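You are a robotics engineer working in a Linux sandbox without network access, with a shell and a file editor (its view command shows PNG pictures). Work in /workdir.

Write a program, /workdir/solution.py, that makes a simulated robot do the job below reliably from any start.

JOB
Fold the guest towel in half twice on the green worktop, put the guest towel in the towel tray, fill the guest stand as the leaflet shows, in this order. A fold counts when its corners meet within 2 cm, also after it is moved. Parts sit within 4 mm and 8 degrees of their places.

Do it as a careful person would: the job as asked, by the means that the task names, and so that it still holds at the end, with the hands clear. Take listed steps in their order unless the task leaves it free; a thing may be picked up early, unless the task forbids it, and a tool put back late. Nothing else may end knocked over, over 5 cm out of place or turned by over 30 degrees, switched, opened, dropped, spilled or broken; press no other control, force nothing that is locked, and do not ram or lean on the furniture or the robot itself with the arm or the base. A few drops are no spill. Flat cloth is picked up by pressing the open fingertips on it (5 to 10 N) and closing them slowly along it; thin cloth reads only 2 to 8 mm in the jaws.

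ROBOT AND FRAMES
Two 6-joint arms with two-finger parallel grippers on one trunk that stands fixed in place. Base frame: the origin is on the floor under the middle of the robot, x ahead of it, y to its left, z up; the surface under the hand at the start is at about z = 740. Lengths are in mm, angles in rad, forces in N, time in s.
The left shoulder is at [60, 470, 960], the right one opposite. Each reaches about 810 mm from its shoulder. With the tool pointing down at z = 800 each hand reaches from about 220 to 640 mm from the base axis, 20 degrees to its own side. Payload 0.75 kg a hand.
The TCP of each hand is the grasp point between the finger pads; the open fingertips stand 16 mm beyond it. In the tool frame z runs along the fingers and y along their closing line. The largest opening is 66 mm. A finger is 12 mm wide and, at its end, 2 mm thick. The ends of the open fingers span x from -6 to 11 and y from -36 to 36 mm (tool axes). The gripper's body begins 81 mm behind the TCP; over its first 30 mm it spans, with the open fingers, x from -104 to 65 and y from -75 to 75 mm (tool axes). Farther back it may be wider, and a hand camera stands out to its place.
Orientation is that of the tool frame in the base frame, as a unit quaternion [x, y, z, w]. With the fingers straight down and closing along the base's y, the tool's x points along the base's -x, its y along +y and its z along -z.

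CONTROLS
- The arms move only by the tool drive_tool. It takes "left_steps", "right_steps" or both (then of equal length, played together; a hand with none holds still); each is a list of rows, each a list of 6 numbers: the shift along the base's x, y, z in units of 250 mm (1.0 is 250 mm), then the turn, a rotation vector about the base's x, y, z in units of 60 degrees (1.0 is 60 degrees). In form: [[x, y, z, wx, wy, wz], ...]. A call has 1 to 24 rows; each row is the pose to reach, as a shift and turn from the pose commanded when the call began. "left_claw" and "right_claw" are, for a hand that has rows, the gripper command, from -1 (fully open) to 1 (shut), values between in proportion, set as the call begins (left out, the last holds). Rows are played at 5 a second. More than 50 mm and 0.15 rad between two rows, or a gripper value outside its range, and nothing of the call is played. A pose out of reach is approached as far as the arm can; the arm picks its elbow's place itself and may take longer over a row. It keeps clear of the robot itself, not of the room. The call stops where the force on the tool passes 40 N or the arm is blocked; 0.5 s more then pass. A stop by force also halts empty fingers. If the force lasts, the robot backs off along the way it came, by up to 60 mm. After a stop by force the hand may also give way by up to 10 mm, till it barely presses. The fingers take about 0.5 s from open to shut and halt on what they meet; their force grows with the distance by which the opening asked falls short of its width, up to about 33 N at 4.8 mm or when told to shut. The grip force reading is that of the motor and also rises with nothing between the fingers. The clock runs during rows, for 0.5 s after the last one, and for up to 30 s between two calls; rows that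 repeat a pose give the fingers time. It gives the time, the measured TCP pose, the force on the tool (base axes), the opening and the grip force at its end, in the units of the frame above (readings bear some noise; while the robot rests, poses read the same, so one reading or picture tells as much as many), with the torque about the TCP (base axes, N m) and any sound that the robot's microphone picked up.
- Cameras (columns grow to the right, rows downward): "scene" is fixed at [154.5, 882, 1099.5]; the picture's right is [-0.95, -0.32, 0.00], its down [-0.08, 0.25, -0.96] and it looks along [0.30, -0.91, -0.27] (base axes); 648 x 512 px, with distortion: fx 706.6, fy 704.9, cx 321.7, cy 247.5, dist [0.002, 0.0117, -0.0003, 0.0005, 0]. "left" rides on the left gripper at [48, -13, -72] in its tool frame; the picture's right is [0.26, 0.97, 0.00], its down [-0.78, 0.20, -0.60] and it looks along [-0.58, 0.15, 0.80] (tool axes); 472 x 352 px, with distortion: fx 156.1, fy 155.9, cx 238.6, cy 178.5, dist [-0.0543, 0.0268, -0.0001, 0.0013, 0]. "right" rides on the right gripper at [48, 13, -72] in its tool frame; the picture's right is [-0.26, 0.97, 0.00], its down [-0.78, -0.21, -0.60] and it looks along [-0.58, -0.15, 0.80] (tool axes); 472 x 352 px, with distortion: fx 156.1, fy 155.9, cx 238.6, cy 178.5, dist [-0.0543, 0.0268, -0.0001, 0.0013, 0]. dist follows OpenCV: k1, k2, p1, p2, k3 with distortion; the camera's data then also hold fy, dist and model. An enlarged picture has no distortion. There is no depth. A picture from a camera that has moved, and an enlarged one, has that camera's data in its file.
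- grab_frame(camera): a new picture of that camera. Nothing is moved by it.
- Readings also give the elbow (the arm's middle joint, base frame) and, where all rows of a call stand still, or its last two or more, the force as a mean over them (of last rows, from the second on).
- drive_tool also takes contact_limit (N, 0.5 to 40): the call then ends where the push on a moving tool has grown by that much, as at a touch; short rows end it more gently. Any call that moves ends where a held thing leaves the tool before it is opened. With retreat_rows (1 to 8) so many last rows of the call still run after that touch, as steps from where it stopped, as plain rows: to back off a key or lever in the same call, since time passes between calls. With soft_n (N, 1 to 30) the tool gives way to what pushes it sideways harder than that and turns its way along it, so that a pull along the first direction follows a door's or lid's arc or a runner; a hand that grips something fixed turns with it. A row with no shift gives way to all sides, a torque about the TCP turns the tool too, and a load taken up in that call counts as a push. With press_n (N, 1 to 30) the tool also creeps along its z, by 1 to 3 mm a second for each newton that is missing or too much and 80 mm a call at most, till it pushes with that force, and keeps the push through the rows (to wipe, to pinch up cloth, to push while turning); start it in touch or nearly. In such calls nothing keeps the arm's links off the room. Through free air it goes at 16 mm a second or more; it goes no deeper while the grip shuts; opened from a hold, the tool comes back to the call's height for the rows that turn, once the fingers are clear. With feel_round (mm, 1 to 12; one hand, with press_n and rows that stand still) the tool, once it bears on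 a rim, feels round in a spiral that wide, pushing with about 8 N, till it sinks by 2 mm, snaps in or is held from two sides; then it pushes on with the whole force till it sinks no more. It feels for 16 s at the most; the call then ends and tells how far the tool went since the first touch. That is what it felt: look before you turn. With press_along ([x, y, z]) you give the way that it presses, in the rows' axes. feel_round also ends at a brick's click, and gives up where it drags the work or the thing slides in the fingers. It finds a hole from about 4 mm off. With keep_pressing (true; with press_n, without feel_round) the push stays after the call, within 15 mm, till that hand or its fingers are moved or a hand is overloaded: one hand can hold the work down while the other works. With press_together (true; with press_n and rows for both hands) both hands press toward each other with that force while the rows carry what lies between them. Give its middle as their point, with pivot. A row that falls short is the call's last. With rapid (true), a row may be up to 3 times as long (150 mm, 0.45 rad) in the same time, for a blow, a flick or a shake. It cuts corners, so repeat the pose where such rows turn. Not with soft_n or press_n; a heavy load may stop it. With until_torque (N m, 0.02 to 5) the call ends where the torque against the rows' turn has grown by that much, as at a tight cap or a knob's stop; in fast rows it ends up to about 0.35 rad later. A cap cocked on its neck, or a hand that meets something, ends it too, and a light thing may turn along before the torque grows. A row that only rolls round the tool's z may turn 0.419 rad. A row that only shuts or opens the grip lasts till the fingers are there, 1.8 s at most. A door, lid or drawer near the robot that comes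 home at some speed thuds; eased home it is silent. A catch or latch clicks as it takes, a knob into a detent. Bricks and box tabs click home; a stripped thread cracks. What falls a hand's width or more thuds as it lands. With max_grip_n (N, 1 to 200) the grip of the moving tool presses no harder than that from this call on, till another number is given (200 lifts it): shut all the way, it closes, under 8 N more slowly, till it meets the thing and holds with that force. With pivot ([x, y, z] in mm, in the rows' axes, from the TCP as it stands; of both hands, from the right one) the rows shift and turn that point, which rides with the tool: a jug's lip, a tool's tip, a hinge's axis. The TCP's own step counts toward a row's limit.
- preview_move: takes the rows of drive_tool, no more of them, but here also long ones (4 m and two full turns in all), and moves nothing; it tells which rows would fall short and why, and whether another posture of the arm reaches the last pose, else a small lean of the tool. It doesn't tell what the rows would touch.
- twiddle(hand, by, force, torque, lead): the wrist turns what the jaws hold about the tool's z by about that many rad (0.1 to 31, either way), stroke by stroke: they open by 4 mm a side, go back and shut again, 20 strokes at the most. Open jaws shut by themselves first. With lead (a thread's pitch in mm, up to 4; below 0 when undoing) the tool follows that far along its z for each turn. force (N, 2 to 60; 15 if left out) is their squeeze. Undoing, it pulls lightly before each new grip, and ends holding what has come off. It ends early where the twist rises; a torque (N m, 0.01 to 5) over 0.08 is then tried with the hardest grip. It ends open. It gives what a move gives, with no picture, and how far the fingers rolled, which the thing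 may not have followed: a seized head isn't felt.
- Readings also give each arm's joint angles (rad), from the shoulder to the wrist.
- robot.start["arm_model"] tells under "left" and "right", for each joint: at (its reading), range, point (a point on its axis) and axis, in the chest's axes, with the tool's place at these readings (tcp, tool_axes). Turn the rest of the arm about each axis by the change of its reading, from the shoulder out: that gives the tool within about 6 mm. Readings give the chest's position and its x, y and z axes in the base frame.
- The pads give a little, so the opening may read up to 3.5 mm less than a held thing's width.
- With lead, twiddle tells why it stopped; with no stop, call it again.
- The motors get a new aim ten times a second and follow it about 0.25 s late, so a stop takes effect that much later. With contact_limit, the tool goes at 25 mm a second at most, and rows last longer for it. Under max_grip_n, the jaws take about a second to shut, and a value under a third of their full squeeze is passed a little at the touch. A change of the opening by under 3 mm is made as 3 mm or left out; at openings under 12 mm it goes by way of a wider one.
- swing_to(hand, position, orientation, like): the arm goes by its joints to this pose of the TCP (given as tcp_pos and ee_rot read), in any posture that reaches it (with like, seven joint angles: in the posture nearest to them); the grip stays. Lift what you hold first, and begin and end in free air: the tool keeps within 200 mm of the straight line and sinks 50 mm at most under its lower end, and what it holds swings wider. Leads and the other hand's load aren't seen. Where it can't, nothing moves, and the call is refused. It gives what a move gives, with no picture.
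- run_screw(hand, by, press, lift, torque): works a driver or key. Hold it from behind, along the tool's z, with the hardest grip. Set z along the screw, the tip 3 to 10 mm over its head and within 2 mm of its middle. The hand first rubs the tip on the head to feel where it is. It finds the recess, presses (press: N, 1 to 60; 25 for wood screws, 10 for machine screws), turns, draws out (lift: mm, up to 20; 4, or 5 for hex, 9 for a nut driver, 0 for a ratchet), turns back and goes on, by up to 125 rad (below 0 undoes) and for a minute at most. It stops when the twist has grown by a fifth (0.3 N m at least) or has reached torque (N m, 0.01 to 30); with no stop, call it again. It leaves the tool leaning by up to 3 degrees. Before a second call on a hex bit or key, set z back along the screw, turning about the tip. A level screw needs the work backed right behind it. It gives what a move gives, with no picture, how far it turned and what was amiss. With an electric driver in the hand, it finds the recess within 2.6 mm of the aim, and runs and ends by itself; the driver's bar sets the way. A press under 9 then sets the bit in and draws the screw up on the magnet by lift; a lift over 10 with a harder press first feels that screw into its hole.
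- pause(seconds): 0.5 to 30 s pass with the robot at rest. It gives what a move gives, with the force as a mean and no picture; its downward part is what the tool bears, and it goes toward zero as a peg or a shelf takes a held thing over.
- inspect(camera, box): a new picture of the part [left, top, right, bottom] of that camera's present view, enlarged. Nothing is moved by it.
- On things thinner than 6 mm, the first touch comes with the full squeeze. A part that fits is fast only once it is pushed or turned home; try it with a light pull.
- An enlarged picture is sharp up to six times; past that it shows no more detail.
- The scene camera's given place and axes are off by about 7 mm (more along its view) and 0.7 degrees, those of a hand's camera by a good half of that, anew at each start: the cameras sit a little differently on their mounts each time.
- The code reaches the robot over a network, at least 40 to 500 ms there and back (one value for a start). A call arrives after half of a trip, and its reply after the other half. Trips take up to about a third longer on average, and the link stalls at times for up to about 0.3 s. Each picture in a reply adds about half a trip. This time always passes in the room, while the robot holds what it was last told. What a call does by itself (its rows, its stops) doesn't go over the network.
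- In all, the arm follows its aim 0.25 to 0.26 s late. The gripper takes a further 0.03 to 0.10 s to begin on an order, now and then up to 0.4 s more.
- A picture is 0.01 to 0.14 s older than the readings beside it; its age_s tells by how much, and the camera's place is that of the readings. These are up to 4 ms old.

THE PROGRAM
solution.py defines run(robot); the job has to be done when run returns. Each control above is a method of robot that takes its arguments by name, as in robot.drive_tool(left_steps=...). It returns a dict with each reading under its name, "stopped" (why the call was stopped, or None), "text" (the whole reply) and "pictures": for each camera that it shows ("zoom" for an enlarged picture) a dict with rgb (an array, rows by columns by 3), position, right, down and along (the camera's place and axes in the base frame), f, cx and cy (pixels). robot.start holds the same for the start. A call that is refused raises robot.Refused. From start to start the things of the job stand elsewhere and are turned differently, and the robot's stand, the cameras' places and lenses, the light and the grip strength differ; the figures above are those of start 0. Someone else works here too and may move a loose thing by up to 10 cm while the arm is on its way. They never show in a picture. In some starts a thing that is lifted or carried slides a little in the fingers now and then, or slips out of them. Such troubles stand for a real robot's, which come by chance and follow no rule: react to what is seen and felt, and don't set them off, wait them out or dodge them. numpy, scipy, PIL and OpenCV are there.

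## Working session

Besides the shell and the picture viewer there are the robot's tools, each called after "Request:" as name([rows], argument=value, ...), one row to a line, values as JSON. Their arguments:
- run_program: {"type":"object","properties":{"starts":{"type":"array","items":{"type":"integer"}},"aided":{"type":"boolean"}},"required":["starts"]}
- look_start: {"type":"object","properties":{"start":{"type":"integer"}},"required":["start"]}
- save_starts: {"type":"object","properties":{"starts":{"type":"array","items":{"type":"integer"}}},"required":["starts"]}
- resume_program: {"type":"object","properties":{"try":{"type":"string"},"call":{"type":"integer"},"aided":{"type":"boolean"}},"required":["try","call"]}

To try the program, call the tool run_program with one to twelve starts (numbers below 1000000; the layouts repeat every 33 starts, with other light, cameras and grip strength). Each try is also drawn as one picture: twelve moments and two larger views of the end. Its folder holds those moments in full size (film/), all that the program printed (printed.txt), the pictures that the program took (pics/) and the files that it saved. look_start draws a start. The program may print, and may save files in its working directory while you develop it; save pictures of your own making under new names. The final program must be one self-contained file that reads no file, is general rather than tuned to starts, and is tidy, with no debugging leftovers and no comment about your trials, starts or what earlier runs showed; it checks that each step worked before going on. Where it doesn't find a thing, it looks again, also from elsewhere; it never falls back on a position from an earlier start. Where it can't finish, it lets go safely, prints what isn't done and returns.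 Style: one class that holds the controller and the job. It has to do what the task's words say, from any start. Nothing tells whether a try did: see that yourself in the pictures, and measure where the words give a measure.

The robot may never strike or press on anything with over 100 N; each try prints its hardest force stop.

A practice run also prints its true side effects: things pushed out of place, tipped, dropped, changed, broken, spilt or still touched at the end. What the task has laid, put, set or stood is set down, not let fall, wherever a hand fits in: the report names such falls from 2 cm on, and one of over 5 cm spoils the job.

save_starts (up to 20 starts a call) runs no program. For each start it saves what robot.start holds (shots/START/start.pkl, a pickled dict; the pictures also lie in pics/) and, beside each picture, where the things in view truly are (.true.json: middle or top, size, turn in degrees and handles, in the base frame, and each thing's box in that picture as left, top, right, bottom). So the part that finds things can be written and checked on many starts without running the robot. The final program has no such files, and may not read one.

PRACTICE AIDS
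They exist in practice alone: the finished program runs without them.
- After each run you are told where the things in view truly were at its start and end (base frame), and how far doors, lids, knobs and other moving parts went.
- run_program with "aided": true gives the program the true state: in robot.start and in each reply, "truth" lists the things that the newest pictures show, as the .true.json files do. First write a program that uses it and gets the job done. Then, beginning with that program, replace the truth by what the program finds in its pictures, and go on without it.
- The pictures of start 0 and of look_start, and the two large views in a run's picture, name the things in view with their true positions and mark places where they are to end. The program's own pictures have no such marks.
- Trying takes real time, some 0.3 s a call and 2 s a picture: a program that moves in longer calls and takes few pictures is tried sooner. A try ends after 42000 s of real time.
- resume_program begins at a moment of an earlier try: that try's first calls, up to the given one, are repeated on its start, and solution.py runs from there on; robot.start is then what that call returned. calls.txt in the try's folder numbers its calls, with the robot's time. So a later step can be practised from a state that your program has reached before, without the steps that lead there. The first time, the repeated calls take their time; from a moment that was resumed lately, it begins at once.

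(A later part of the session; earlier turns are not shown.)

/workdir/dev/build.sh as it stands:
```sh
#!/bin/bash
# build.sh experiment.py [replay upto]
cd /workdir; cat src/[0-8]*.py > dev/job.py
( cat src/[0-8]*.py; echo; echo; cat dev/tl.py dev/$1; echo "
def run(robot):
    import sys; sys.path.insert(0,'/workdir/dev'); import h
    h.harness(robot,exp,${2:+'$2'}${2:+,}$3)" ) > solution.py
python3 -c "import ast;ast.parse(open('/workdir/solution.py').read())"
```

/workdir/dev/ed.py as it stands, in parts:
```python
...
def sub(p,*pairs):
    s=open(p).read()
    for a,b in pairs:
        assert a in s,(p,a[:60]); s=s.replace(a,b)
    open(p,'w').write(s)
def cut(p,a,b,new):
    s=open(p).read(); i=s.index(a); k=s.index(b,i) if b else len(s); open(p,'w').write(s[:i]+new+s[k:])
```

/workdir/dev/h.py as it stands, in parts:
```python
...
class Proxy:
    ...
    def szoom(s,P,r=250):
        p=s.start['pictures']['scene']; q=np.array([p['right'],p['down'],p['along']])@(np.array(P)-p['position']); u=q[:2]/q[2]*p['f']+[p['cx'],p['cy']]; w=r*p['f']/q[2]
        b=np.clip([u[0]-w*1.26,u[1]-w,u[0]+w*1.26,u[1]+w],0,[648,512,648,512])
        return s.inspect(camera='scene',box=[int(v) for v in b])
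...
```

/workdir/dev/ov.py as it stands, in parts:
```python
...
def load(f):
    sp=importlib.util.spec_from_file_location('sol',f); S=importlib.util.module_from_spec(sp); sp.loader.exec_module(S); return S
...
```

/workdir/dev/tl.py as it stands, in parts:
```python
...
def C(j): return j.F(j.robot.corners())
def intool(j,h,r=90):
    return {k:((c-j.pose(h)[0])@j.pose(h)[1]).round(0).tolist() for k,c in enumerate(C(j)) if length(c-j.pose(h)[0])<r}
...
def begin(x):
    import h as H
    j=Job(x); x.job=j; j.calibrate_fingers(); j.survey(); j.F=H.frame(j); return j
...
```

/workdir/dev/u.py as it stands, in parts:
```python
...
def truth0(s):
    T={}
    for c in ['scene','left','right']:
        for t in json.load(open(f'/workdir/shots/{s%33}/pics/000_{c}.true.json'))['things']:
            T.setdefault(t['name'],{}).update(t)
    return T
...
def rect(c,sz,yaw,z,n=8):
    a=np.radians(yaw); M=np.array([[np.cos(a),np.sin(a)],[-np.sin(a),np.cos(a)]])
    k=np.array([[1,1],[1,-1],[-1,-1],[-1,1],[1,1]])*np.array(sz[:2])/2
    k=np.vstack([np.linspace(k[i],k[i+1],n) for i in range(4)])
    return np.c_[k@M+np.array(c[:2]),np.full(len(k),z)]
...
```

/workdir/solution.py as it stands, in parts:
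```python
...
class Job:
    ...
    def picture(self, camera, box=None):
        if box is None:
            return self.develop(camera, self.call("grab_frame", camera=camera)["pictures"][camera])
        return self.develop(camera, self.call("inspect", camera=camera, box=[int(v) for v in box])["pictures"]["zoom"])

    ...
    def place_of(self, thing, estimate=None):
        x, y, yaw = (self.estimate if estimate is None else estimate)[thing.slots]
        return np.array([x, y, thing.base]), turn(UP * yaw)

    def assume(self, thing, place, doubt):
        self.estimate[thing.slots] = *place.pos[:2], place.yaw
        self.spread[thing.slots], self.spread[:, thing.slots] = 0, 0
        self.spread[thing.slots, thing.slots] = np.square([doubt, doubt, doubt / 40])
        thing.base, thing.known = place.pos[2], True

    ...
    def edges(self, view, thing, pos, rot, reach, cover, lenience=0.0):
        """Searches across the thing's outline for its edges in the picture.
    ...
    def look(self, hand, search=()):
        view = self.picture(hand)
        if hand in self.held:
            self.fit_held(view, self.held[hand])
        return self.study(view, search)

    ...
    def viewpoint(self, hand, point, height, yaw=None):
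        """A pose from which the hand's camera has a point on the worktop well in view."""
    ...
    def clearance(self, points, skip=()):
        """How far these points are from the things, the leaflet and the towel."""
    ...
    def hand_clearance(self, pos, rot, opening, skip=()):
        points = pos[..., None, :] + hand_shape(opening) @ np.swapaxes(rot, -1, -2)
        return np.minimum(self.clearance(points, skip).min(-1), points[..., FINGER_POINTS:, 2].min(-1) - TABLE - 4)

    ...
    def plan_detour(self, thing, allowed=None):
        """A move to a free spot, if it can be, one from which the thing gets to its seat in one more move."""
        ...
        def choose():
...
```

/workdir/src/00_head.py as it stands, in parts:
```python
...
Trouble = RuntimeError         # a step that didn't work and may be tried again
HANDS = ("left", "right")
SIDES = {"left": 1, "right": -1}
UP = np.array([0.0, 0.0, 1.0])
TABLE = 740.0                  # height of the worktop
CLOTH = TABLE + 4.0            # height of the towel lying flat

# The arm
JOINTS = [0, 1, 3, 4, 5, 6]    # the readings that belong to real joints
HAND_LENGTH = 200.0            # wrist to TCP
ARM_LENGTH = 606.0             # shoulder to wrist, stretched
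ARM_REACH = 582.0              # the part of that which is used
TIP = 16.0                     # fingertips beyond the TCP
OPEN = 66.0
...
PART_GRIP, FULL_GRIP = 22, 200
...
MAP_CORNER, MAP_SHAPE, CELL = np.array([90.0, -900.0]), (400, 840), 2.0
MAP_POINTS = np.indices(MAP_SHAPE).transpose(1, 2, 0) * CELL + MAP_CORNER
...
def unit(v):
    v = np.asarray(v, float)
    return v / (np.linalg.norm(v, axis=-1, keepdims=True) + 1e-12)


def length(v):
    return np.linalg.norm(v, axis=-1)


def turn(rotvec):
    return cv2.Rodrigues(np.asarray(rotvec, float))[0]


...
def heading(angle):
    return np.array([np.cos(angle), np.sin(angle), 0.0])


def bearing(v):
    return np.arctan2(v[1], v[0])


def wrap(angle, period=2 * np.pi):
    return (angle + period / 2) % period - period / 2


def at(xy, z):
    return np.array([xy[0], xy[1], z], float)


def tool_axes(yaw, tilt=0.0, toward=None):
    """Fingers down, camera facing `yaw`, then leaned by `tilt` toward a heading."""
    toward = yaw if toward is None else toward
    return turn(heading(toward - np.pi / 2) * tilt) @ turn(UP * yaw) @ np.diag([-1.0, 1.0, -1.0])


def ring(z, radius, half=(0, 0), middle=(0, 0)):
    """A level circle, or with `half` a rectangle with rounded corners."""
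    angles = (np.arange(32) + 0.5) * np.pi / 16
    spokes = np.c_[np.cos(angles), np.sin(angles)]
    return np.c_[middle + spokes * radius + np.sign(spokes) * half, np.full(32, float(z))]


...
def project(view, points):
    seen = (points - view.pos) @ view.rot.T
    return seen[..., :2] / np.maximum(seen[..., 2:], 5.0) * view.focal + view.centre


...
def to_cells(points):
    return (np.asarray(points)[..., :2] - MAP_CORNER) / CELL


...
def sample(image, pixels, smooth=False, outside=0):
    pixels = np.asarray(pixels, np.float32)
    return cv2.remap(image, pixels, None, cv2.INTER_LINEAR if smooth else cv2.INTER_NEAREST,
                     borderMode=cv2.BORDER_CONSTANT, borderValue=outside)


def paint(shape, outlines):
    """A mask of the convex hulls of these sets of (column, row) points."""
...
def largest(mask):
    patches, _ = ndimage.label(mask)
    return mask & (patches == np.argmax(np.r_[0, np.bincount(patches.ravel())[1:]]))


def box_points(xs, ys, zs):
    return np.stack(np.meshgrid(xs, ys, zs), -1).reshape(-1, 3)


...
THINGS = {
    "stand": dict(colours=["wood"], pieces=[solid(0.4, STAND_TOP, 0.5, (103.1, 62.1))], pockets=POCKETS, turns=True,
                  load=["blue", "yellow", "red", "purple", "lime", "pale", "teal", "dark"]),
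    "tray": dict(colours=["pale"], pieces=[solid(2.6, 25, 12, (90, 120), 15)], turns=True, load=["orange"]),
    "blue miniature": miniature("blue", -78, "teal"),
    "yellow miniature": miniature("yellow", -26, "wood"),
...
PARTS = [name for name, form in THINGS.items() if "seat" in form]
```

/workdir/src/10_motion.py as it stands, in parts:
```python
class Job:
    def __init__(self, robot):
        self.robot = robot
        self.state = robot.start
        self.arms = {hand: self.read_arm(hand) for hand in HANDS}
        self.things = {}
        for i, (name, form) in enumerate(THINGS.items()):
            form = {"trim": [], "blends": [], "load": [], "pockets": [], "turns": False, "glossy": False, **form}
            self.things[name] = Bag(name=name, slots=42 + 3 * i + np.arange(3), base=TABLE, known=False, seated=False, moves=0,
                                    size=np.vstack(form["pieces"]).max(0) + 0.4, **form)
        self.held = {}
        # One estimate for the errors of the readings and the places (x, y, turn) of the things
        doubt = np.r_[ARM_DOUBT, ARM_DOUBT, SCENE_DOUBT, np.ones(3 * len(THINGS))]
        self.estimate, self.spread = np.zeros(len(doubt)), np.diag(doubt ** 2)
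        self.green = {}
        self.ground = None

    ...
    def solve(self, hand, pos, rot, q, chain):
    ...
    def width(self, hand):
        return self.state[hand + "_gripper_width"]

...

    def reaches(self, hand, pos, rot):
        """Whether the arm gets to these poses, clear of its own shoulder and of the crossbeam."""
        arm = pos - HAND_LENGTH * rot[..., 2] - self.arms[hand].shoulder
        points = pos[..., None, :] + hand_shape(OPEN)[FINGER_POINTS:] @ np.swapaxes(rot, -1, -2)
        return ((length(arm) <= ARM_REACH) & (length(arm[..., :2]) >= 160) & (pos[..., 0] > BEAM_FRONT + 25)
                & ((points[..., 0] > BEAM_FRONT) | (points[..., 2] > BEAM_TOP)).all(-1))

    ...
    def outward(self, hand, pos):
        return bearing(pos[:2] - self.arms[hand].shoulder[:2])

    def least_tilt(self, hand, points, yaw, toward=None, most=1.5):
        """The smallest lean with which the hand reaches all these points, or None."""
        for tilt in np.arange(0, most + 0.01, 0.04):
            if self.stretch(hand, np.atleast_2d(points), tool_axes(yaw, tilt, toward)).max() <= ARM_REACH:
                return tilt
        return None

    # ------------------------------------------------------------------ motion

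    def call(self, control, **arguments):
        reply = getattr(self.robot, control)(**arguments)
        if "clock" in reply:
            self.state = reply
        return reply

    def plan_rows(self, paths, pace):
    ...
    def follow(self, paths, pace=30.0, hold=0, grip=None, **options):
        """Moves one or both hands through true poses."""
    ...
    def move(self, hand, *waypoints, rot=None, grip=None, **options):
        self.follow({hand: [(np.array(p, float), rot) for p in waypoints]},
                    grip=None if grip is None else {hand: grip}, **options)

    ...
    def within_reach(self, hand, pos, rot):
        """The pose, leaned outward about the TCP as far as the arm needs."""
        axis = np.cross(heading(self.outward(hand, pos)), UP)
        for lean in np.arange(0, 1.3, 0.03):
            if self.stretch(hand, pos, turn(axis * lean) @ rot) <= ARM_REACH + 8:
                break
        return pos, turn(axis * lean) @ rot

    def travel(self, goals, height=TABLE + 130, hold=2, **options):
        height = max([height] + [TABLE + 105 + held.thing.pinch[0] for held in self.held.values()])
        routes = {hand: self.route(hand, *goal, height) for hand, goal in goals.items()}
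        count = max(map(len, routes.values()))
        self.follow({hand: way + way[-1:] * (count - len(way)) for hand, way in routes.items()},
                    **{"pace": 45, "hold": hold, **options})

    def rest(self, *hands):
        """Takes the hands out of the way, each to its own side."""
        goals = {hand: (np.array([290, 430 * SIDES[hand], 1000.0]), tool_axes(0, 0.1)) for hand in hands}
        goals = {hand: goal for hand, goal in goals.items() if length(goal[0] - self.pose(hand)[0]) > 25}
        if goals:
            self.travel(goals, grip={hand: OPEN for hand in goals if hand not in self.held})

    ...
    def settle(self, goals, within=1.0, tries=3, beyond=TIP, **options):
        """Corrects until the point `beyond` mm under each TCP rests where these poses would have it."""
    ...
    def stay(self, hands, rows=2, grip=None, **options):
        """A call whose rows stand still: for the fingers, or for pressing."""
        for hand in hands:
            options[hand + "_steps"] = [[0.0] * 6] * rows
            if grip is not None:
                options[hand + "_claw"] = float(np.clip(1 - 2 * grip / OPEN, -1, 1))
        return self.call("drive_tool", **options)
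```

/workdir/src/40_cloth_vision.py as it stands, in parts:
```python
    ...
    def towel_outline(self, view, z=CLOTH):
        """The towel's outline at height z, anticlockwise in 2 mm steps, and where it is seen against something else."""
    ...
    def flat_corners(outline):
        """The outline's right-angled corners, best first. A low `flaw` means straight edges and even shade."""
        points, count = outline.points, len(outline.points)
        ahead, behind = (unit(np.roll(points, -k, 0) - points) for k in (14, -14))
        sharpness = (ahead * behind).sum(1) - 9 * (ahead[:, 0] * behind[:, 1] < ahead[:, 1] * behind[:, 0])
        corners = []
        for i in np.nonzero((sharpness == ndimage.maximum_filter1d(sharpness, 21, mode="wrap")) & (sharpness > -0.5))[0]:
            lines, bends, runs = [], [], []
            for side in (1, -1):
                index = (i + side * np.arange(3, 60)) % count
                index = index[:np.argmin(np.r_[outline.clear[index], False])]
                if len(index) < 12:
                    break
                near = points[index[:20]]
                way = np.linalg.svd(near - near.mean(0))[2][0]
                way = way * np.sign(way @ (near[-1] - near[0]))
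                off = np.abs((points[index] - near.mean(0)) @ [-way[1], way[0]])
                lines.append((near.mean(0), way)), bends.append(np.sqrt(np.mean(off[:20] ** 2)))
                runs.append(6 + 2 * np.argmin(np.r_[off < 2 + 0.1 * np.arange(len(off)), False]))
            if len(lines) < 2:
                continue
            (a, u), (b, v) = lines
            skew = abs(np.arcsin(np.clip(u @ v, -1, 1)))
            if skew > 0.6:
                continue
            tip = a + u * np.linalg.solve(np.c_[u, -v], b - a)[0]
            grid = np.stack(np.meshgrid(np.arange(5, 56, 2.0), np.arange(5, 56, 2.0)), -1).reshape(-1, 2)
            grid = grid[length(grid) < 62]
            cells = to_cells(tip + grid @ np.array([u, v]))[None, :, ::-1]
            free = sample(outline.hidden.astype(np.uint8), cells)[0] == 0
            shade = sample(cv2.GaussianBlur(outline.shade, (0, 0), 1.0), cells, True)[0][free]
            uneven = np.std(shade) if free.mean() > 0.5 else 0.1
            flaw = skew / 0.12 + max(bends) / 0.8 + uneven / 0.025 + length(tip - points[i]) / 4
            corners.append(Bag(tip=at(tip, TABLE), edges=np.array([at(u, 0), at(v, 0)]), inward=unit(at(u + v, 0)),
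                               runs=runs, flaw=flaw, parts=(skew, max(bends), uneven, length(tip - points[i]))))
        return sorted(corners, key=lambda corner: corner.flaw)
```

```bash
cd /workdir/dev; python3 - <<'E'
from ed import *
sub('00_head.py',('''# The arm
''','''# The towel, and how it is handled
LONG, SHORT = 400.0, 280.0
INSET = 22.0                   # from a corner to where the fingers take a hem
BITE = 24.0                    # how much of the cloth's length a grip takes up
HANGER = np.array([385.0, -115.0, 1395.0])  # where the right hand lets the towel hang

# The arm
'''))
sub('10_motion.py',
('def reaches(self, hand, pos, rot):','def reaches(self, hand, pos, rot, most=ARM_REACH):'),
('(length(arm) <= ARM_REACH) &','(length(arm) <= most) &'),
('self.ground = None','self.ground = self.bench = None'))
cut('10_motion.py','    def least_tilt','    # ------------------------------------------------------------------ motion','')
sub('40_cloth_vision.py',
('''            corners.append(Bag(tip=at(tip, TABLE), edges=np.array([at(u, 0), at(v, 0)]), inward=unit(at(u + v, 0)),
                               runs=runs, flaw=flaw, parts=(skew, max(bends), uneven, length(tip - points[i]))))
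        return sorted(corners, key=lambda corner: corner.flaw)
''','''            corners.append(Bag(tip=at(tip, TABLE), inward=unit(at(u + v, 0)), flaw=flaw))
        return sorted(corners, key=lambda corner: corner.flaw)

    @staticmethod
    def corner_near(outline, guess, edges, within):
        """The corner close to a guess whose edges run off in these two directions, or None."""
        if outline is None:
            return None
        local = (outline.points[outline.clear] - guess[:2]) @ edges[:, :2].T
        near = local[length(local) < within + 15]
        if not len(near):
            return None
        tip = near[near.sum(1).argmin()].copy()
        for k in (0, 1, 0, 1):
            across, along = (local - tip).T[[k, 1 - k]]
            band = (along > 12) & (along < 36) & (np.abs(across) < 0.8 * along)
            if band.sum() < 4:
                return None
            tip[k] += np.median(across[band])
        return at(guess + tip @ edges, TABLE) if length(tip) < within else None

    def see_towel(self, hand, z=CLOTH):
        """Takes a picture, brings the map up to date with it and returns the towel's outline."""
        outline = self.towel_outline(self.look(hand, THINGS), z)
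        if outline is not None:
            self.ground.towel = largest(outline.mask | self.ground.towel & outline.hidden)
        return outline

    def see_corners(self, hem, within, sense=1):
        """Each hand's corner of a hem, or None. With sense 1 the cloth lies beyond the hem, with -1 before it."""
        ahead, left = heading(hem.way), heading(hem.way + np.pi / 2)
        return [self.corner_near(self.see_towel(hand), hem.middle + left * side * hem.width / 2,
                                 np.array([ahead * sense, -left * side]), within) for hand, side in SIDES.items()]

    @staticmethod
    def hem_between(left, right):
        return Bag(middle=(left + right) / 2, way=bearing(left - right) - np.pi / 2, width=length(left - right))

    def sheet(self, outlines, way):
        """The smallest rectangle round the towel as these outlines have it, its first axis close to a heading."""
        outlines = [outline for outline in outlines if outline is not None]
        if not outlines:
            raise Trouble("the towel isn't to be seen")
        mask = np.any([one.mask for one in outlines], 0) & np.all([one.mask | one.hidden for one in outlines], 0)
        points = MAP_POINTS[largest(ndimage.binary_opening(mask, np.ones((3, 3))))]
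        if len(points) < 100:
            raise Trouble("the pictures of the towel disagree")
        middle, _, angle = cv2.minAreaRect(points.astype(np.float32))
        way += wrap(np.radians(angle) - way, np.pi / 2)
        size = np.ptp(points @ turn(UP * way)[:2, :2], axis=0)
        return Bag(middle=at(middle, TABLE), way=way, size=size, fill=len(points) * CELL ** 2 / size.prod())

    def lowest_ray(self, top):
        """The left camera's place, and its ray to the lowest point of the towel that hangs from `top`."""
        view = self.picture("left")
        warm = (view.tone[..., 0] > 0.5) & (view.tone[..., 1] < 0.1) & (view.tone[..., 2] > -2.6)
        patches, _ = ndimage.label(ndimage.binary_opening(warm, np.ones((3, 3))))
        plumb = project(view, top + box_points((-25, 0, 25), 0, -np.arange(80, 340, 10.0)))
        hits = sample(patches.astype(np.float32), plumb[None])[0].astype(int)
        if not hits.any():
            raise Trouble("the hanging towel isn't to be seen")
        pixels = np.argwhere(patches == np.bincount(hits[hits > 0]).argmax())[:, ::-1]
        rays = unit(np.c_[(pixels - view.centre) / view.focal, np.ones(len(pixels))] @ view.rot)
        return view.pos, unit(rays[np.argsort(rays[:, 2])[:6]].mean(0))
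'''),
('lines, bends, runs = [], [], []','lines, bends = [], []'),
('''                off = np.abs((points[index] - near.mean(0)) @ [-way[1], way[0]])
                lines.append((near.mean(0), way)), bends.append(np.sqrt(np.mean(off[:20] ** 2)))
                runs.append(6 + 2 * np.argmin(np.r_[off < 2 + 0.1 * np.arange(len(off)), False]))
''','''                lines.append((near.mean(0), way)), bends.append(np.std(near @ [-way[1], way[0]]))
'''),
('np.arange(3, 60)','np.arange(3, 23)'),('points[index[:20]]','points[index]'))
open('60_towel.py','w').write('''
    # ------------------------------------------------------------------ making room

    def choose_bench(self):
        """Where and along which heading to fold: clear of what stays put, with all grips within reach."""
        centres = box_points(np.arange(380, 541, 8.0), np.arange(-260, 101, 8.0), TABLE)
        cloth = box_points(np.linspace(-120, 130, 11), np.linspace(-150, 150, 13), 5)
        options = []
        for way in np.arange(0.3, 1.01, 0.1):
            frame = turn(UP * way).T
            points = centres[:, None] + cloth @ frame
            margin = sample(self.ground.margin.astype(np.float32), to_cells(points)[..., ::-1])
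            room = np.minimum(self.clearance(points, PARTS + ["towel"]), np.where(margin > 0, margin, -60)).min(1)
            merit = 40 * (1 - np.exp(-room / 25)) - 0.1 * length(centres - (430, -80, TABLE)) - 15 * abs(way - 0.6)
            for hand, place, heading_off in (("left", (-90, 118), 0), ("right", (-80, -118), 0),
                                             ("left", (90, 115), -np.pi / 2), ("right", (-85, 135), -np.pi / 2)):
                rot = self.hem_axes(way + heading_off, SIDES[hand], 0.12, 0.38)
                for lift in (0, 30):
                    merit -= 30 * ~self.reaches(hand, centres + at(place, lift) @ frame - TIP * rot[:, 2], rot)
            options.append(Bag(middle=centres[merit.argmax()], way=way, merit=merit.max(), room=room[merit.argmax()]))
        return max(options, key=lambda option: option.merit)

    def out_of_the_way(self, points, thing, spare=15.0):
        """Whether the thing, at these points, is safe from the cloth and from the hands that fold it."""
        tall = thing.size[2] > 20
        local = np.abs((points - self.bench.middle) @ turn(UP * self.bench.way))[..., :2]
        gap = length(np.maximum(local - (110, 140), 0)) - (105 if tall else 55)
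        swept = np.vstack([np.argwhere(self.ground.towel), to_cells(ring(0, 50, middle=HANGER[:2]))])
        around = ndimage.distance_transform_edt(~paint(MAP_SHAPE, [swept[:, ::-1]])) * CELL
        cells = tuple(np.moveaxis(np.clip(to_cells(points).astype(int), 0, np.array(MAP_SHAPE) - 1), -1, 0))
        return np.minimum(gap, around[cells] - (45 if tall else 20)) > thing.size[1] + spare

    def clear_bench(self):
        """Sets the parts aside that stand where the towel is to be handled."""
        for _ in range(2 * len(PARTS)):
            things = [thing for thing in map(self.things.get, PARTS)
                      if thing.known and not self.out_of_the_way(self.place_of(thing)[0], thing, 0)]
            if not things:
                return
            thing = max(things, key=lambda one: self.plan_detour(one, self.out_of_the_way).worth + 0.1 * one.size[2])
            self.bring(thing, lambda: self.out_of_the_way(self.place_of(thing)[0], thing, 0),
                       lambda: self.plan_parking(thing))

    def plan_parking(self, thing):
        plan = self.plan_detour(thing, self.out_of_the_way)
        return plan if plan.merit > -10 else self.plan_detour(thing)

    # ------------------------------------------------------------------ holding cloth

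    @staticmethod
    def hem_axes(way, side, roll, tilt):
        """Fingers that close along a heading, the hand leaned back by `roll` and to its camera's side by `tilt`."""
        return turn(np.cross(heading(way), UP) * roll) @ tool_axes(way - side * np.pi / 2, tilt)

    def hem_pose(self, hand, tips, way, roll=0.0, tilt=0.3, side=None):
        """The pose with the fingertips at a point, leaned otherwise where reach or the crossbeam ask for it."""
        for eased in np.arange(roll, roll - 0.7, -0.05):
            rot = self.hem_axes(way, side or SIDES[hand], eased, tilt)
            rot = self.within_reach(hand, tips - TIP * rot[:, 2], rot)[1]
            if self.reaches(hand, tips - TIP * rot[:, 2], rot, ARM_LENGTH):
                break
        return tips - TIP * rot[:, 2], rot

    def edge_pose(self, hand, edge, way, opening, roll, tilt, side=None):
        """The pose with one fingertip on the worktop just outside an edge and the other on the cloth."""
        tips = edge + heading(way) * (opening / 2 * np.cos(roll) - 5) + UP * opening / 2 * np.sin(roll)
        pos, rot = self.hem_pose(hand, tips, way, roll, tilt, side)
        return pos + UP * 6 * abs(rot[2, 0]), rot

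    def top_pose(self, hand, point, yaws, opening):
        """The pose with both fingertips on the cloth, at the first of these yaws that can be had."""
        for yaw in yaws:
            for tilt in np.arange(0, 0.76, 0.04):
                rot = tool_axes(yaw, tilt)
                pos = at(point, TABLE + 6 * np.sin(tilt)) - TIP * rot[:, 2]
                if (self.reaches(hand, pos + np.outer((0, 40), UP), rot).all()
                        and self.hand_clearance(pos + 5 * UP, rot, opening, ["towel"]) > 0):
                    return pos, rot
        return None

    def holds_cloth(self, hand):
        return 0.5 < self.width(hand) < 25

    def pinch(self, poses, opening, hover=18):
        """Presses the fingertips down, shuts them and lifts. Lets go again unless every hand has cloth."""
        def above(*heights):
            return {hand: [(pos + UP * height, rot) for height in heights] for hand, (pos, rot) in poses.items()}

        self.follow(above(hover + 17, hover), grip=dict.fromkeys(poses, opening), hold=1, max_grip_n=FULL_GRIP)
        self.settle({hand: way[0] for hand, way in above(hover).items()}, 1.5)
        self.follow(above(hover / 3), pace=6, hold=1)
        self.stay(poses, 7, press_n=7, press_along=[0, 0, -1])
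        self.note("pressed", [(self.pose(h)[0] - poses[h][0]).round(1) for h in poses], pic=False)  # DEBUG
        self.stay(poses, 3, grip=0, press_n=7, press_along=[0, 0, -1])
        try:
            self.carry(above(35), pace=15, hold=1)
            self.note("pinched")  # DEBUG
            return True
        except Trouble:
            self.note("missed")  # DEBUG
            self.follow(above(8), pace=15)
            self.stay(poses, 2, grip=opening + 6)
            self.follow(above(50))
            return False

    def carry(self, paths, **options):
        self.follow(paths, **options)
        if not all(map(self.holds_cloth, paths)):
            raise Trouble("the towel slipped out")

    def abreast(self, hem, span, *stages):
        """Paths for the two hands side by side. A stage is (ahead of the hem, above the worktop, roll)."""
        ahead, left = heading(hem.way), heading(hem.way + np.pi / 2)
        return {hand: [self.hem_pose(hand, hem.middle + left * side * span / 2 + ahead * far + UP * high, hem.way, roll)
                       for far, high, roll in stages] for hand, side in SIDES.items()}

    def bench_line(self, ahead, left=0.0):
        return Bag(middle=self.bench.middle + turn(UP * self.bench.way) @ (ahead, left, 0), way=self.bench.way)

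    def let_towel_down(self):
        """Lays down what the hands still hold, drawn out so that its lower end lies free, and opens them."""
        holders = [hand for hand in HANDS if self.holds_cloth(hand)]
        self.rest(*[hand for hand in HANDS if hand not in holders])
        poses = {hand: self.pose(hand) for hand in holders}
        if len(holders) == 1 and poses[holders[0]][0][2] > TABLE + 70:
            hand = holders[0]
            points = [self.bench_line(far).middle + UP * high for far, high in ((-120, 500), (-90, 380), (130, 150), (90, 60))]
            self.follow({hand: [self.within_reach(hand, p, tool_axes(self.outward(hand, p))) for p in points]}, pace=25)
        elif holders:
            self.follow({hand: [self.within_reach(hand, at(pos, min(pos[2], TABLE + 70)), tool_axes(bearing(rot[:, 1]) - np.pi / 2, 0.35))]
                         for hand, (pos, rot) in poses.items()})
        if holders:
            self.stay(holders, 2, grip=OPEN)
        self.rest(*HANDS)

    # ------------------------------------------------------------------ opening the towel out

    def heap_end(self, earlier=None):
        """The towel's middle, and a pose to pinch it just inside its farthest end that the right hand gets at."""
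        points = MAP_POINTS[self.ground.towel]
        if not len(points):
            raise Trouble("the towel isn't to be seen")
        middle = at(points.mean(0), TABLE)
        worth = length(points - middle[:2]) + (0 if earlier is None else 25 * (length(points - earlier[:2]) < 40))
        for _ in range(8):
            tip = at(points[worth.argmax()], TABLE)
            inward = unit(at(points[length(points - tip[:2]) < 80].mean(0), TABLE) - tip)
            pose = self.top_pose("right", tip + 45 * inward, self.outward("right", tip) + np.array([0, 0.6, -0.6]), 56)
            if pose:
                return Bag(middle=middle, tip=tip, inward=inward, pose=pose)
            worth[length(points - tip[:2]) < 60] = 0
        raise Trouble("the towel is out of reach")

    def lift_heap(self):
        """Hangs the towel from the right hand by one of its ends."""
        self.rest("left")
        for attempt in range(6):
            end = self.heap_end()
            self.travel({"right": self.viewpoint("right", end.tip + 45 * end.inward, 130)}, grip={"right": OPEN})
            seen = self.see_towel("right") is not None
            before, end = end, self.heap_end(end.tip)
            if not seen or length(end.tip - before.tip) > 25:
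                self.travel({"right": self.viewpoint("right", end.middle, 280)})
                self.see_towel("right")
            elif self.pinch({"right": (end.pose[0] + end.inward * (0, 8, -6)[attempt % 3], end.pose[1])}, 56, 26):
                break
        else:
            raise Trouble("the fingers don't get hold of the towel")
        pos = self.pose("right")[0]
        points = pos + 55 * UP, at(end.middle, TABLE + 260), at((end.middle + HANGER) / 2, TABLE + 480), HANGER
        self.carry({"right": [self.within_reach("right", p, tool_axes(self.outward("right", p))) for p in points]})

    def take_lowest_corner(self):
        """The lowest point of a hanging towel is a corner. The left hand takes it from the side."""
        def pose(point, back, aside, up, tilt=1.5):
            return point + turn(UP * way) @ (-back, aside, up), tool_axes(way, tilt)

        way, tip = -np.pi / 2, HANGER - 435 * UP
        self.follow({"left": [pose(tip, 230, 40, 60, 0.7)]}, grip={"left": OPEN}, pace=45, max_grip_n=FULL_GRIP)
        for way in -np.pi / 2 + np.array([0, 0.45, -0.2, 0.25]):
            top = self.pose("right")[0]
            information = np.diag([1.0, 1.0, 1e-4]) / 200
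            pull = information @ tip
            for back, aside, up in ((200, 50, 5), (105, -45, 25), (55, 0, 27)):
                self.follow({"left": [pose(tip, back, aside, up)]}, hold=4, grip={"left": OPEN})
                origin, ray = self.lowest_ray(top)
                across = (np.eye(3) - np.outer(ray, ray)) * (125 / (back + 72)) ** 2
                information, pull = information + across, pull + across @ origin
                tip = np.linalg.solve(information, pull)
                self.note("tip", tip, pic=None)  # DEBUG
                if not 385 < top[2] - tip[2] < 510 or length((top - tip)[:2]) > 150:
                    raise Trouble("the towel doesn't hang by an end")
            self.follow({"left": [pose(tip, 45, 0, 27), pose(tip, -8, 0, 27)]}, pace=20, hold=1)
            self.stay(["left"], 3, grip=0)
            self.note("took")  # DEBUG
            if not self.holds_cloth("right"):
                raise Trouble("the towel slipped out")
            if self.holds_cloth("left"):
                return
        raise Trouble("the fingers miss the hanging corner")

    def take_second_corner(self):
        """Draws the towel over the worktop by its diagonal, which lays the two free corners out, and takes the nearer."""
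        (low, _), (high, _) = self.pose("left"), self.pose("right")
        reach, way = length(high - low), self.bench.way / 2
        ahead, right = heading(way), heading(way - np.pi / 2)
        start = self.bench.middle - 85 * ahead - 205 * right + 290 * UP
        stages = [(low + (start - low) * part, slope, slack, tilt) for part, slope, slack, tilt in
                  ((0.25, 0.4, -12, 1.3), (0.5, 0.8, -12, 1.1), (0.75, 1.2, -8, 0.9), (1, np.pi / 2, 0, 0.7))]
        stages += [(start + ahead * far - UP * drop, np.pi / 2, 0, 0.6) for far, drop in ((-40, 45), (0, 100), (70, 165), (160, 200))]
        for part, options in ((stages[:4], dict(hold=3)), (stages[4:], dict(hold=1, pace=20))):
            lefts = [self.within_reach("left", p, tool_axes(way - np.pi / 2, tilt)) for p, _, _, tilt in part]
            rights = [p + (right * np.sin(slope) + UP * np.cos(slope)) * (reach + slack) for p, slope, slack, _ in part]
            rights = [self.within_reach("right", p, tool_axes(self.outward("right", p), 0.4)) for p in rights]
            self.carry({"left": lefts, "right": rights}, **options)
        self.move("right", rights[-1][0] - 25 * right - 35 * UP, hold=1)
        self.stay(["right"], 2, grip=OPEN)
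        corner = self.pose("left")[0]
        flap = corner + 120 * right - 150 * ahead
        for attempt in range(3):
            self.travel({"right": self.viewpoint("right", flap, 200, way + 0.3 + 0.3 * attempt)}, grip={"right": OPEN})
            outline = self.see_towel("right")
            self.note("crown", [(int(length(c.tip - corner)), round(c.flaw, 1)) for c in self.flat_corners(outline)] if outline else None)  # DEBUG
            flaps = [one for one in (self.flat_corners(outline) if outline else [])
                     if 185 < length(one.tip - corner) < 290 and one.flaw < 7]
            if flaps:
                pose = self.top_pose("right", flaps[0].tip + (38, 44, 34)[attempt] * flaps[0].inward, [bearing(flaps[0].inward)], 44)
                if pose and self.pinch({"right": pose}, 44):
                    return
        raise Trouble("no second corner is to be had")

    def spread_out(self):
        """Hangs the towel by the two corners and lays its lower half out flat. Returns the lower hem."""
        line, span = self.bench_line(-110), 215
        rising = self.abreast(line, span, (130, 200, 0), (-15, 420, 0))
        rising["right"][0] = self.abreast(line, 90, (20, 180, 0))["right"][0]
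        self.carry(rising, hold=4)
        self.note("edge")  # DEBUG
        self.carry(self.abreast(line, span, (-15, 395, 0), (8, 355, 0), (200, 170, 0), (215, 90, 0), (200, 35, 0)), pace=20, hold=1)
        self.stay(HANDS, 2, grip=50)
        self.follow(self.abreast(line, span, (190, 100, 0)))
        return Bag(**vars(self.bench_line(-90)), width=SHORT)

    # ------------------------------------------------------------------ folding

    def look_down(self, middle, way):
        """Both hands' outlines of the towel, from its two sides."""
        self.follow(self.abreast(Bag(middle=middle, way=way), 230, (0, 190, 0)), hold=2, grip=dict.fromkeys(HANDS, OPEN))
        return [self.see_towel(hand) for hand in HANDS]

    def find_hem(self, hem):
        """The pair of clean corners, a hem's width apart, that is most like the hem expected."""
        outlines = self.look_down(hem.middle + 40 * heading(hem.way), hem.way)
        corners = [corner for outline in outlines if outline for corner in self.flat_corners(outline)]
        self.note("dump", [(c.tip[:2].astype(int).tolist(), round(c.flaw, 1)) for c in corners])  # DEBUG
        options = []
        for left in corners:
            for right in corners:
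                found = self.hem_between(left.tip, right.tip)
                skew = max(abs(wrap(bearing(one.inward) - found.way + side * np.pi / 4)) for one, side in ((left, 1), (right, -1)))
                if abs(found.width - hem.width) < 18 and abs(wrap(found.way - hem.way)) < 0.7 and skew < 0.3:
                    options.append((left.flaw + right.flaw, found))
        if not options:
            raise Trouble("the towel's hem doesn't lie flat")
        return min(options, key=lambda option: option[0])[1]

    def take_hem(self, find, opening, roll, tilt):
        """Both hands take the hem that `find` gives, each close to a corner."""
        for _ in range(5):
            hem = find()
            span = hem.width - 2 * INSET
            self.follow(self.abreast(hem, max(span, 200), (15, 150, 0)))
            self.follow(self.abreast(hem, span + 20, (15, 75, 0)), hold=2, grip=dict.fromkeys(HANDS, opening))
            corners = self.see_corners(hem, 22)
            self.note("hover", corners, pic=None)  # DEBUG
            if all(corner is not None for corner in corners):
                hem = self.hem_between(*corners)
                poses = {hand: self.edge_pose(hand, corner + INSET * unit(hem.middle - corner), hem.way, opening, roll, tilt)
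                         for hand, corner in zip(HANDS, corners)}
                if self.pinch(poses, opening):
                    return hem
        raise Trouble("the fingers don't get hold of the hem")

    def fold(self, hem, size, sense, roll, height):
        """Hangs the cloth by the hem, lays its lower half down and brings the hem back over to the lower corners.

        With sense 1 the crease ends up on the far side, with -1 on the near side.
        """
        span, hang, half = hem.width - 2 * INSET, size - BITE, size / 2
        self.carry(self.abreast(hem, span, (half / 2, 0.55 * hang, 0), (half / 2, hang + 20, 0)))
        foot = Bag(**vars(self.bench_line(-sense * half / 2)), width=hem.width)
        self.carry(self.abreast(self.bench_line(-sense * half / 2, -sense * self.V.get("pre", 10)), span, (-40 * sense, hang + 22, 0)), hold=5, pace=25)
        self.note("hang")  # DEBUG
        stages = (45, hang - 18, 0), (half + 45, hang - half - 12, 0), (0.8 * half, 0.6 * half, 0.2 * roll)
        self.carry(self.abreast(foot, span, *[(sense * far, high, lean) for far, high, lean in stages]), pace=20)
        for far, high, lean, within in ((BITE + 50, 65, 0.6 * roll, 60), (BITE + 14, height + 18, roll, 25)):
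            self.carry(self.abreast(foot, span, (sense * far, high, lean)), pace=15, hold=2)
            corners = self.see_corners(foot, within, sense)
            self.note("back", corners)  # DEBUG
            if all(corner is not None for corner in corners):
                foot = self.hem_between(*corners)
            elif within > 30:
                raise Trouble("the lower corners don't lie flat")
        self.carry(self.abreast(foot, span, (sense * BITE, height, roll)), pace=10, hold=1)
        self.note("end")  # DEBUG
        self.stay(HANDS, 2, grip=44)
        self.follow(self.abreast(foot, span + 10, (sense * (BITE - 15), height + 12, roll), (sense * (BITE - 25), height + 50, roll)), pace=20)
        return Bag(middle=foot.middle + heading(foot.way) * sense * half / 2, way=foot.way)

    def measure_fold(self, sheet, size):
        """Where the folded towel lies. It is no bigger than it should be only if its corners meet."""
        for _ in range(2):
            before, sheet = sheet, self.sheet(self.look_down(sheet.middle, sheet.way), sheet.way)
            if length(sheet.middle - before.middle) < 35:
                break
        self.note("sheet", sheet)  # DEBUG
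        if (np.abs(sheet.size - size) > (20, 30)).any() or sheet.fill < 0.8:
            raise Trouble("the towel's corners don't meet")
        return sheet

    def fold_twice(self, hem):
        def left_edge():
            vars(sheet).update(vars(self.measure_fold(sheet, (LONG / 2, SHORT))))
            way = sheet.way - np.pi / 2
            return Bag(middle=sheet.middle - heading(way) * sheet.size[1] / 2, way=way, width=sheet.size[0])

        sheet = self.fold(self.take_hem(lambda: self.find_hem(hem), 36, 0.1, 0.35), LONG, 1, 0.5, 18)
        sheet = self.fold(self.take_hem(left_edge, 40, 0.15, 0.4), SHORT, -1, self.V.get("roll", -0.2), 24)
        return sheet

    # ------------------------------------------------------------------ the tray

    def stow(self, pack):
        """Takes the folded towel by its open end and draws it into the tray."""
        hand, tray, size, roll = "right", self.things["tray"], LONG / 2, 0.25

        def path(origin, way, *stages):
            return {hand: [self.hem_pose(hand, origin + heading(way) * far + UP * high, way, lean, 0.0, 1)
                           for far, high, lean in stages]}

        for _ in range(4):
            pack = self.measure_fold(pack, (SHORT / 2, size))
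            way = pack.way + np.pi / 2
            edge = pack.middle - heading(way) * pack.size[1] / 2
            self.rest("left")
            self.follow(path(edge, way, (20, 110, 0)), hold=2)
            if length(self.sheet([self.see_towel(hand, TABLE + 12)], pack.way).middle - pack.middle) > 15:
                continue
            if self.pinch({hand: self.edge_pose(hand, edge, way, 50, roll, 0.0, 1)}, 50, 28):
                break
        else:
            raise Trouble("the fingers don't get hold of the folded towel")
        hang = size - 30
        self.carry(path(edge, way, (30, 50, roll), (0.4 * size, 0.7 * hang, 0), (0.6 * size, hang + 55, 0)), pace=20, hold=2)
        self.note("lift")  # DEBUG
        middle, rot = self.place_of(tray)
        way = bearing(rot[:, 1] * np.sign(rot[0, 1]))
        end = middle + heading(way) * (size / 2 + 5) + 4 * UP
        self.carry(path(end, way, (15, hang + 55, 0)), pace=25, hold=4)
        self.note("over")  # DEBUG
        self.carry(path(end, way, (15, hang + 8, 0), (-50, hang - 22, roll), (-0.8 * hang, 0.35 * hang, roll),
                        (25 - size, 22, roll)), pace=15, hold=2)
        self.stay([hand], 2, grip=50)
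        self.follow(path(end, way, (17 - size, 47, roll), (10 - size, 85, roll)), pace=20)
        self.travel({hand: self.viewpoint(hand, middle, 240)}, grip={hand: OPEN})
        self.note("stowed", self.sheet([self.see_towel(hand, TABLE + 20)], way), self.place_of(tray)[0])  # DEBUG
''')
E
cat >> tl.py <<'E'
def fmt(v):
    if isinstance(v,Bag): return '{'+' '.join(k[:3]+'='+fmt(w) for k,w in vars(v).items())+'}'
    if isinstance(v,(list,tuple)) or isinstance(v,np.ndarray) and v.ndim: return '['+','.join(map(fmt,v))+']'
    if isinstance(v,(float,np.floating)): return '%.0f'%v if abs(v)>=10 else '%.1f'%v if abs(v)>=1.5 else '%.2g'%round(v,2)
    return str(v)
def notes(j,V={}):
    x=j.robot; j.V=V
    def note(tag,*a,pic=True):
        if pic:
            x.szoom(j.bench.middle+UP*max(30,(j.pose('right')[0][2]-740)/2),250)
            if tag in('pinched','missed','took','end'): [x.grab_frame(camera=h) for h in HANDS if j.width(h)<30]
        B=lambda p:((np.array(p)-j.bench.middle)@turn(UP*j.bench.way)).round().astype(int)
        if tag in('hover','back'): a=[[None if c is None else B(c)[:2] for c in a[0]]]
        if tag=='tip': c=C(j); a=[a[0]-c[c[:,2].argmin()],j.pose('right')[0][2]-a[0][2]]
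        s=' '.join(map(fmt,a))
        if 'truth' in x.start and tag not in('pressed','tip'):
            s+=' '+(' '.join(h[0]+fmt(j.width(h))+str(intool(j,h,75)).replace('.0','').replace(' ','') for h in HANDS if j.width(h)<30) if tag in('pinched','missed','took') else 'C'+fmt(B(C(j))))
        print(len(x.log),'t%d'%j.state['clock'],tag,s)
    j.note=note
E
cat > w1.py <<'E'
def exp(x):
    j=begin(x); notes(j); j.bench=j.choose_bench(); print(fmt(j.bench))
    j.clear_bench()
    j.lift_heap(); j.take_lowest_corner(); j.take_second_corner()
    j.stow(j.fold_twice(j.spread_out()))
    j.rest(*HANDS)
E
./build.sh w1.py; cat > lay.py <<'E'
"""bench and parking plans on all layouts from the truth"""
import ov,h,u,numpy as np,cv2,sys,pickle,time
S=ov.load('/workdir/solution.py'); ims=[]
def world(s):
    j=S.Job(h.Proxy(None,'29_14')); T=u.truth0(s)
    for n,t in j.things.items():
        tt=T.get(h.NAME.get(n,n))
        if tt: j.assume(t,S.Bag(pos=S.at(tt.get('centre',tt.get('top')),740),yaw=np.radians(tt['yaw'])),1)
    P=lambda p:S.paint(S.MAP_SHAPE,[S.to_cells(p)[:,::-1]])
    w=T.get('green worktop') or dict(top=[602,-197],size=[1320,730],yaw=-90); top=P(u.rect(w['top'],w['size'],w['yaw'],740)); leaf=np.zeros(S.MAP_SHAPE,bool)
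    l=T.get('leaflet'); c=l['centre'] if l else np.array(T['guest stand']['centre'])+[200,-100,0]
    leaf=(S.MAP_POINTS[...,0]>c[0]-65)&(abs(S.MAP_POINTS[...,1]-c[1])<150)
    t=T['guest towel']
    j.ground=S.Bag(margin=S.ndimage.distance_transform_edt(np.pad(top&~leaf,1))[1:-1,1:-1]*2,towel=P(np.array(t['corners']+t['own_corners'])),leaflet=S.ndimage.maximum_filter(np.cumsum(leaf,0)*4,(13,15)).clip(0,270))
    return j
if __name__=='__main__':
  for s in range(33):
    j=world(s); t0=time.time(); j.bench=j.choose_bench(); out=[]
    def bring(t,done,choose):
        for k in range(3):
            if done(): return
            p=choose()
            if p.merit<-10: out.append(t.name+' FAIL'); t.known=False; return
            j.assume(t,p.goal,1); out.append('%s%s%d%s'%(t.name[:3],p.hand[0].upper(),p.merit,'' if p.goal.pos[1]>j.bench.middle[1] else '*'))
    j.bring=bring; j.clear_bench(); print(s,S.fmt(j.bench),' '.join(out),'%.0fs'%(time.time()-t0))
E
OMP_NUM_THREADS=1 python3 lay.py
```

```text
0 {mid=[436,-148,740] way=0.7 mer=8.6 roo=14} purR14 redR5 tumL12 soaL12 potR14 2s
1 {mid=[452,-140,740] way=0.8 mer=14 roo=22} tumL14 yelL12 purL12 tumL12 soaL6 2s
2 {mid=[484,-60,740] way=0.6 mer=28 roo=46} purL14 redL12 soaL11 1s
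3 {mid=[428,-124,740] way=0.6 mer=31 roo=54} bluL13 purR13 tumL13 potL10 soaR13* 2s
4 {mid=[468,-76,740] way=0.6 mer=29 roo=44} yelL12 redL12 cotL13 soaL13 tumR11 2s
5 {mid=[436,-116,740] way=0.6 mer=32 roo=56} redL14 bluR14 cotL9 tumR12 soaR11 soaL12 2s
6 {mid=[444,-76,740] way=0.9 mer=19 roo=25} redL12 cotL12 soaL13 potL13 2s
7 {mid=[460,-92,740] way=0.6 mer=28 roo=38} tumL14 redL13 purL13 bluL10 cotL11 tumR13 soap FAIL 4s
8 {mid=[468,-76,740] way=0.6 mer=32 roo=54} yelL13 redL12 soaL11 tumL13 potL10 2s
9 {mid=[452,-4.0,740] way=0.4 mer=24 roo=53} purL14 cotL11 soaL9 1s
10 {mid=[500,-100,740] way=0.9 mer=12 roo=22} tumL14 bluL13 redL11 yelL10 purL12 tumL10 soaR11* 3s
11 {mid=[444,-140,740] way=0.7 mer=25 roo=44} cotL11 tumL11 potR13 soaL11 2s
12 {mid=[476,-68,740] way=0.6 mer=28 roo=43} bluL13 redL12 cotL11 soaL12 potL11 2s
13 {mid=[492,-44,740] way=0.6 mer=26 roo=44} yelL12 tumR13 soaL7 1s
14 {mid=[484,-44,740] way=0.6 mer=25 roo=40} yelL13 bluL14 soaL12 potR11 2s
15 {mid=[428,-68,740] way=0.5 mer=34 roo=62} bluL8 soaL11 tumL11 1s
16 {mid=[436,-36,740] way=0.5 mer=24 roo=34} tumL13 purL12 tumL12 soaL13 potL11 2s
17 {mid=[484,-92,740] way=0.7 mer=27 roo=48} yelL14 purL13 bluL13 tumL10 soaL8 2s
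18 {mid=[428,-84,740] way=0.6 mer=-41 roo=-17} tumL13 redL12 purL13 cotL12 potR11 soaR7* tumR13* 6s
19 {mid=[436,-148,740] way=0.7 mer=18 roo=26} tumR14 redL12 soaL12 tumL11 2s
20 {mid=[492,-108,740] way=0.8 mer=24 roo=48} bluL12 redR12 cotL11 tumL13 potR14 soaL8 3s
21 {mid=[484,-116,740] way=0.8 mer=17 roo=27} redL13 bluL13 tumL12 soaL9 1s
22 {mid=[484,-20,740] way=0.9 mer=17 roo=33} purL13 bluL12 potL13 soaL9 1s
23 {mid=[460,-84,740] way=0.6 mer=33 roo=60} bluL11 redL12 tumR14 soaL11 1s
24 {mid=[468,-76,740] way=0.6 mer=27 roo=38} bluL13 purL13 yelR13 redL11 cotL11 tumL9 3s
25 {mid=[468,-76,740] way=0.6 mer=34 roo=70} bluL12 soaL9 tumL9 1s
26 {mid=[492,-44,740] way=0.6 mer=29 roo=56} yelL14 soaL11 tumL10 potL12 1s
27 {mid=[444,-76,740] way=0.6 mer=31 roo=43} bluL13 redL12 soaL8 potL8 1s
28 {mid=[460,-124,740] way=0.8 mer=18 roo=26} cotL12 potL12 tumL12 soaR0* 2s
29 {mid=[468,-108,740] way=0.7 mer=27 roo=46} yelL12 purL11 soaL13 potL13 1s
30 {mid=[420,-76,740] way=0.4 mer=24 roo=30} tumL12 yelR13 redL9 potL13 2s
31 {mid=[468,-36,740] way=0.6 mer=32 roo=70} bluL14 tumL13 redL13 soaL12 1s
32 {mid=[484,-92,740] way=0.7 mer=19 roo=27} yelL13 tumL13 bluL10 tumL13 potL12 soaL9 3s
```

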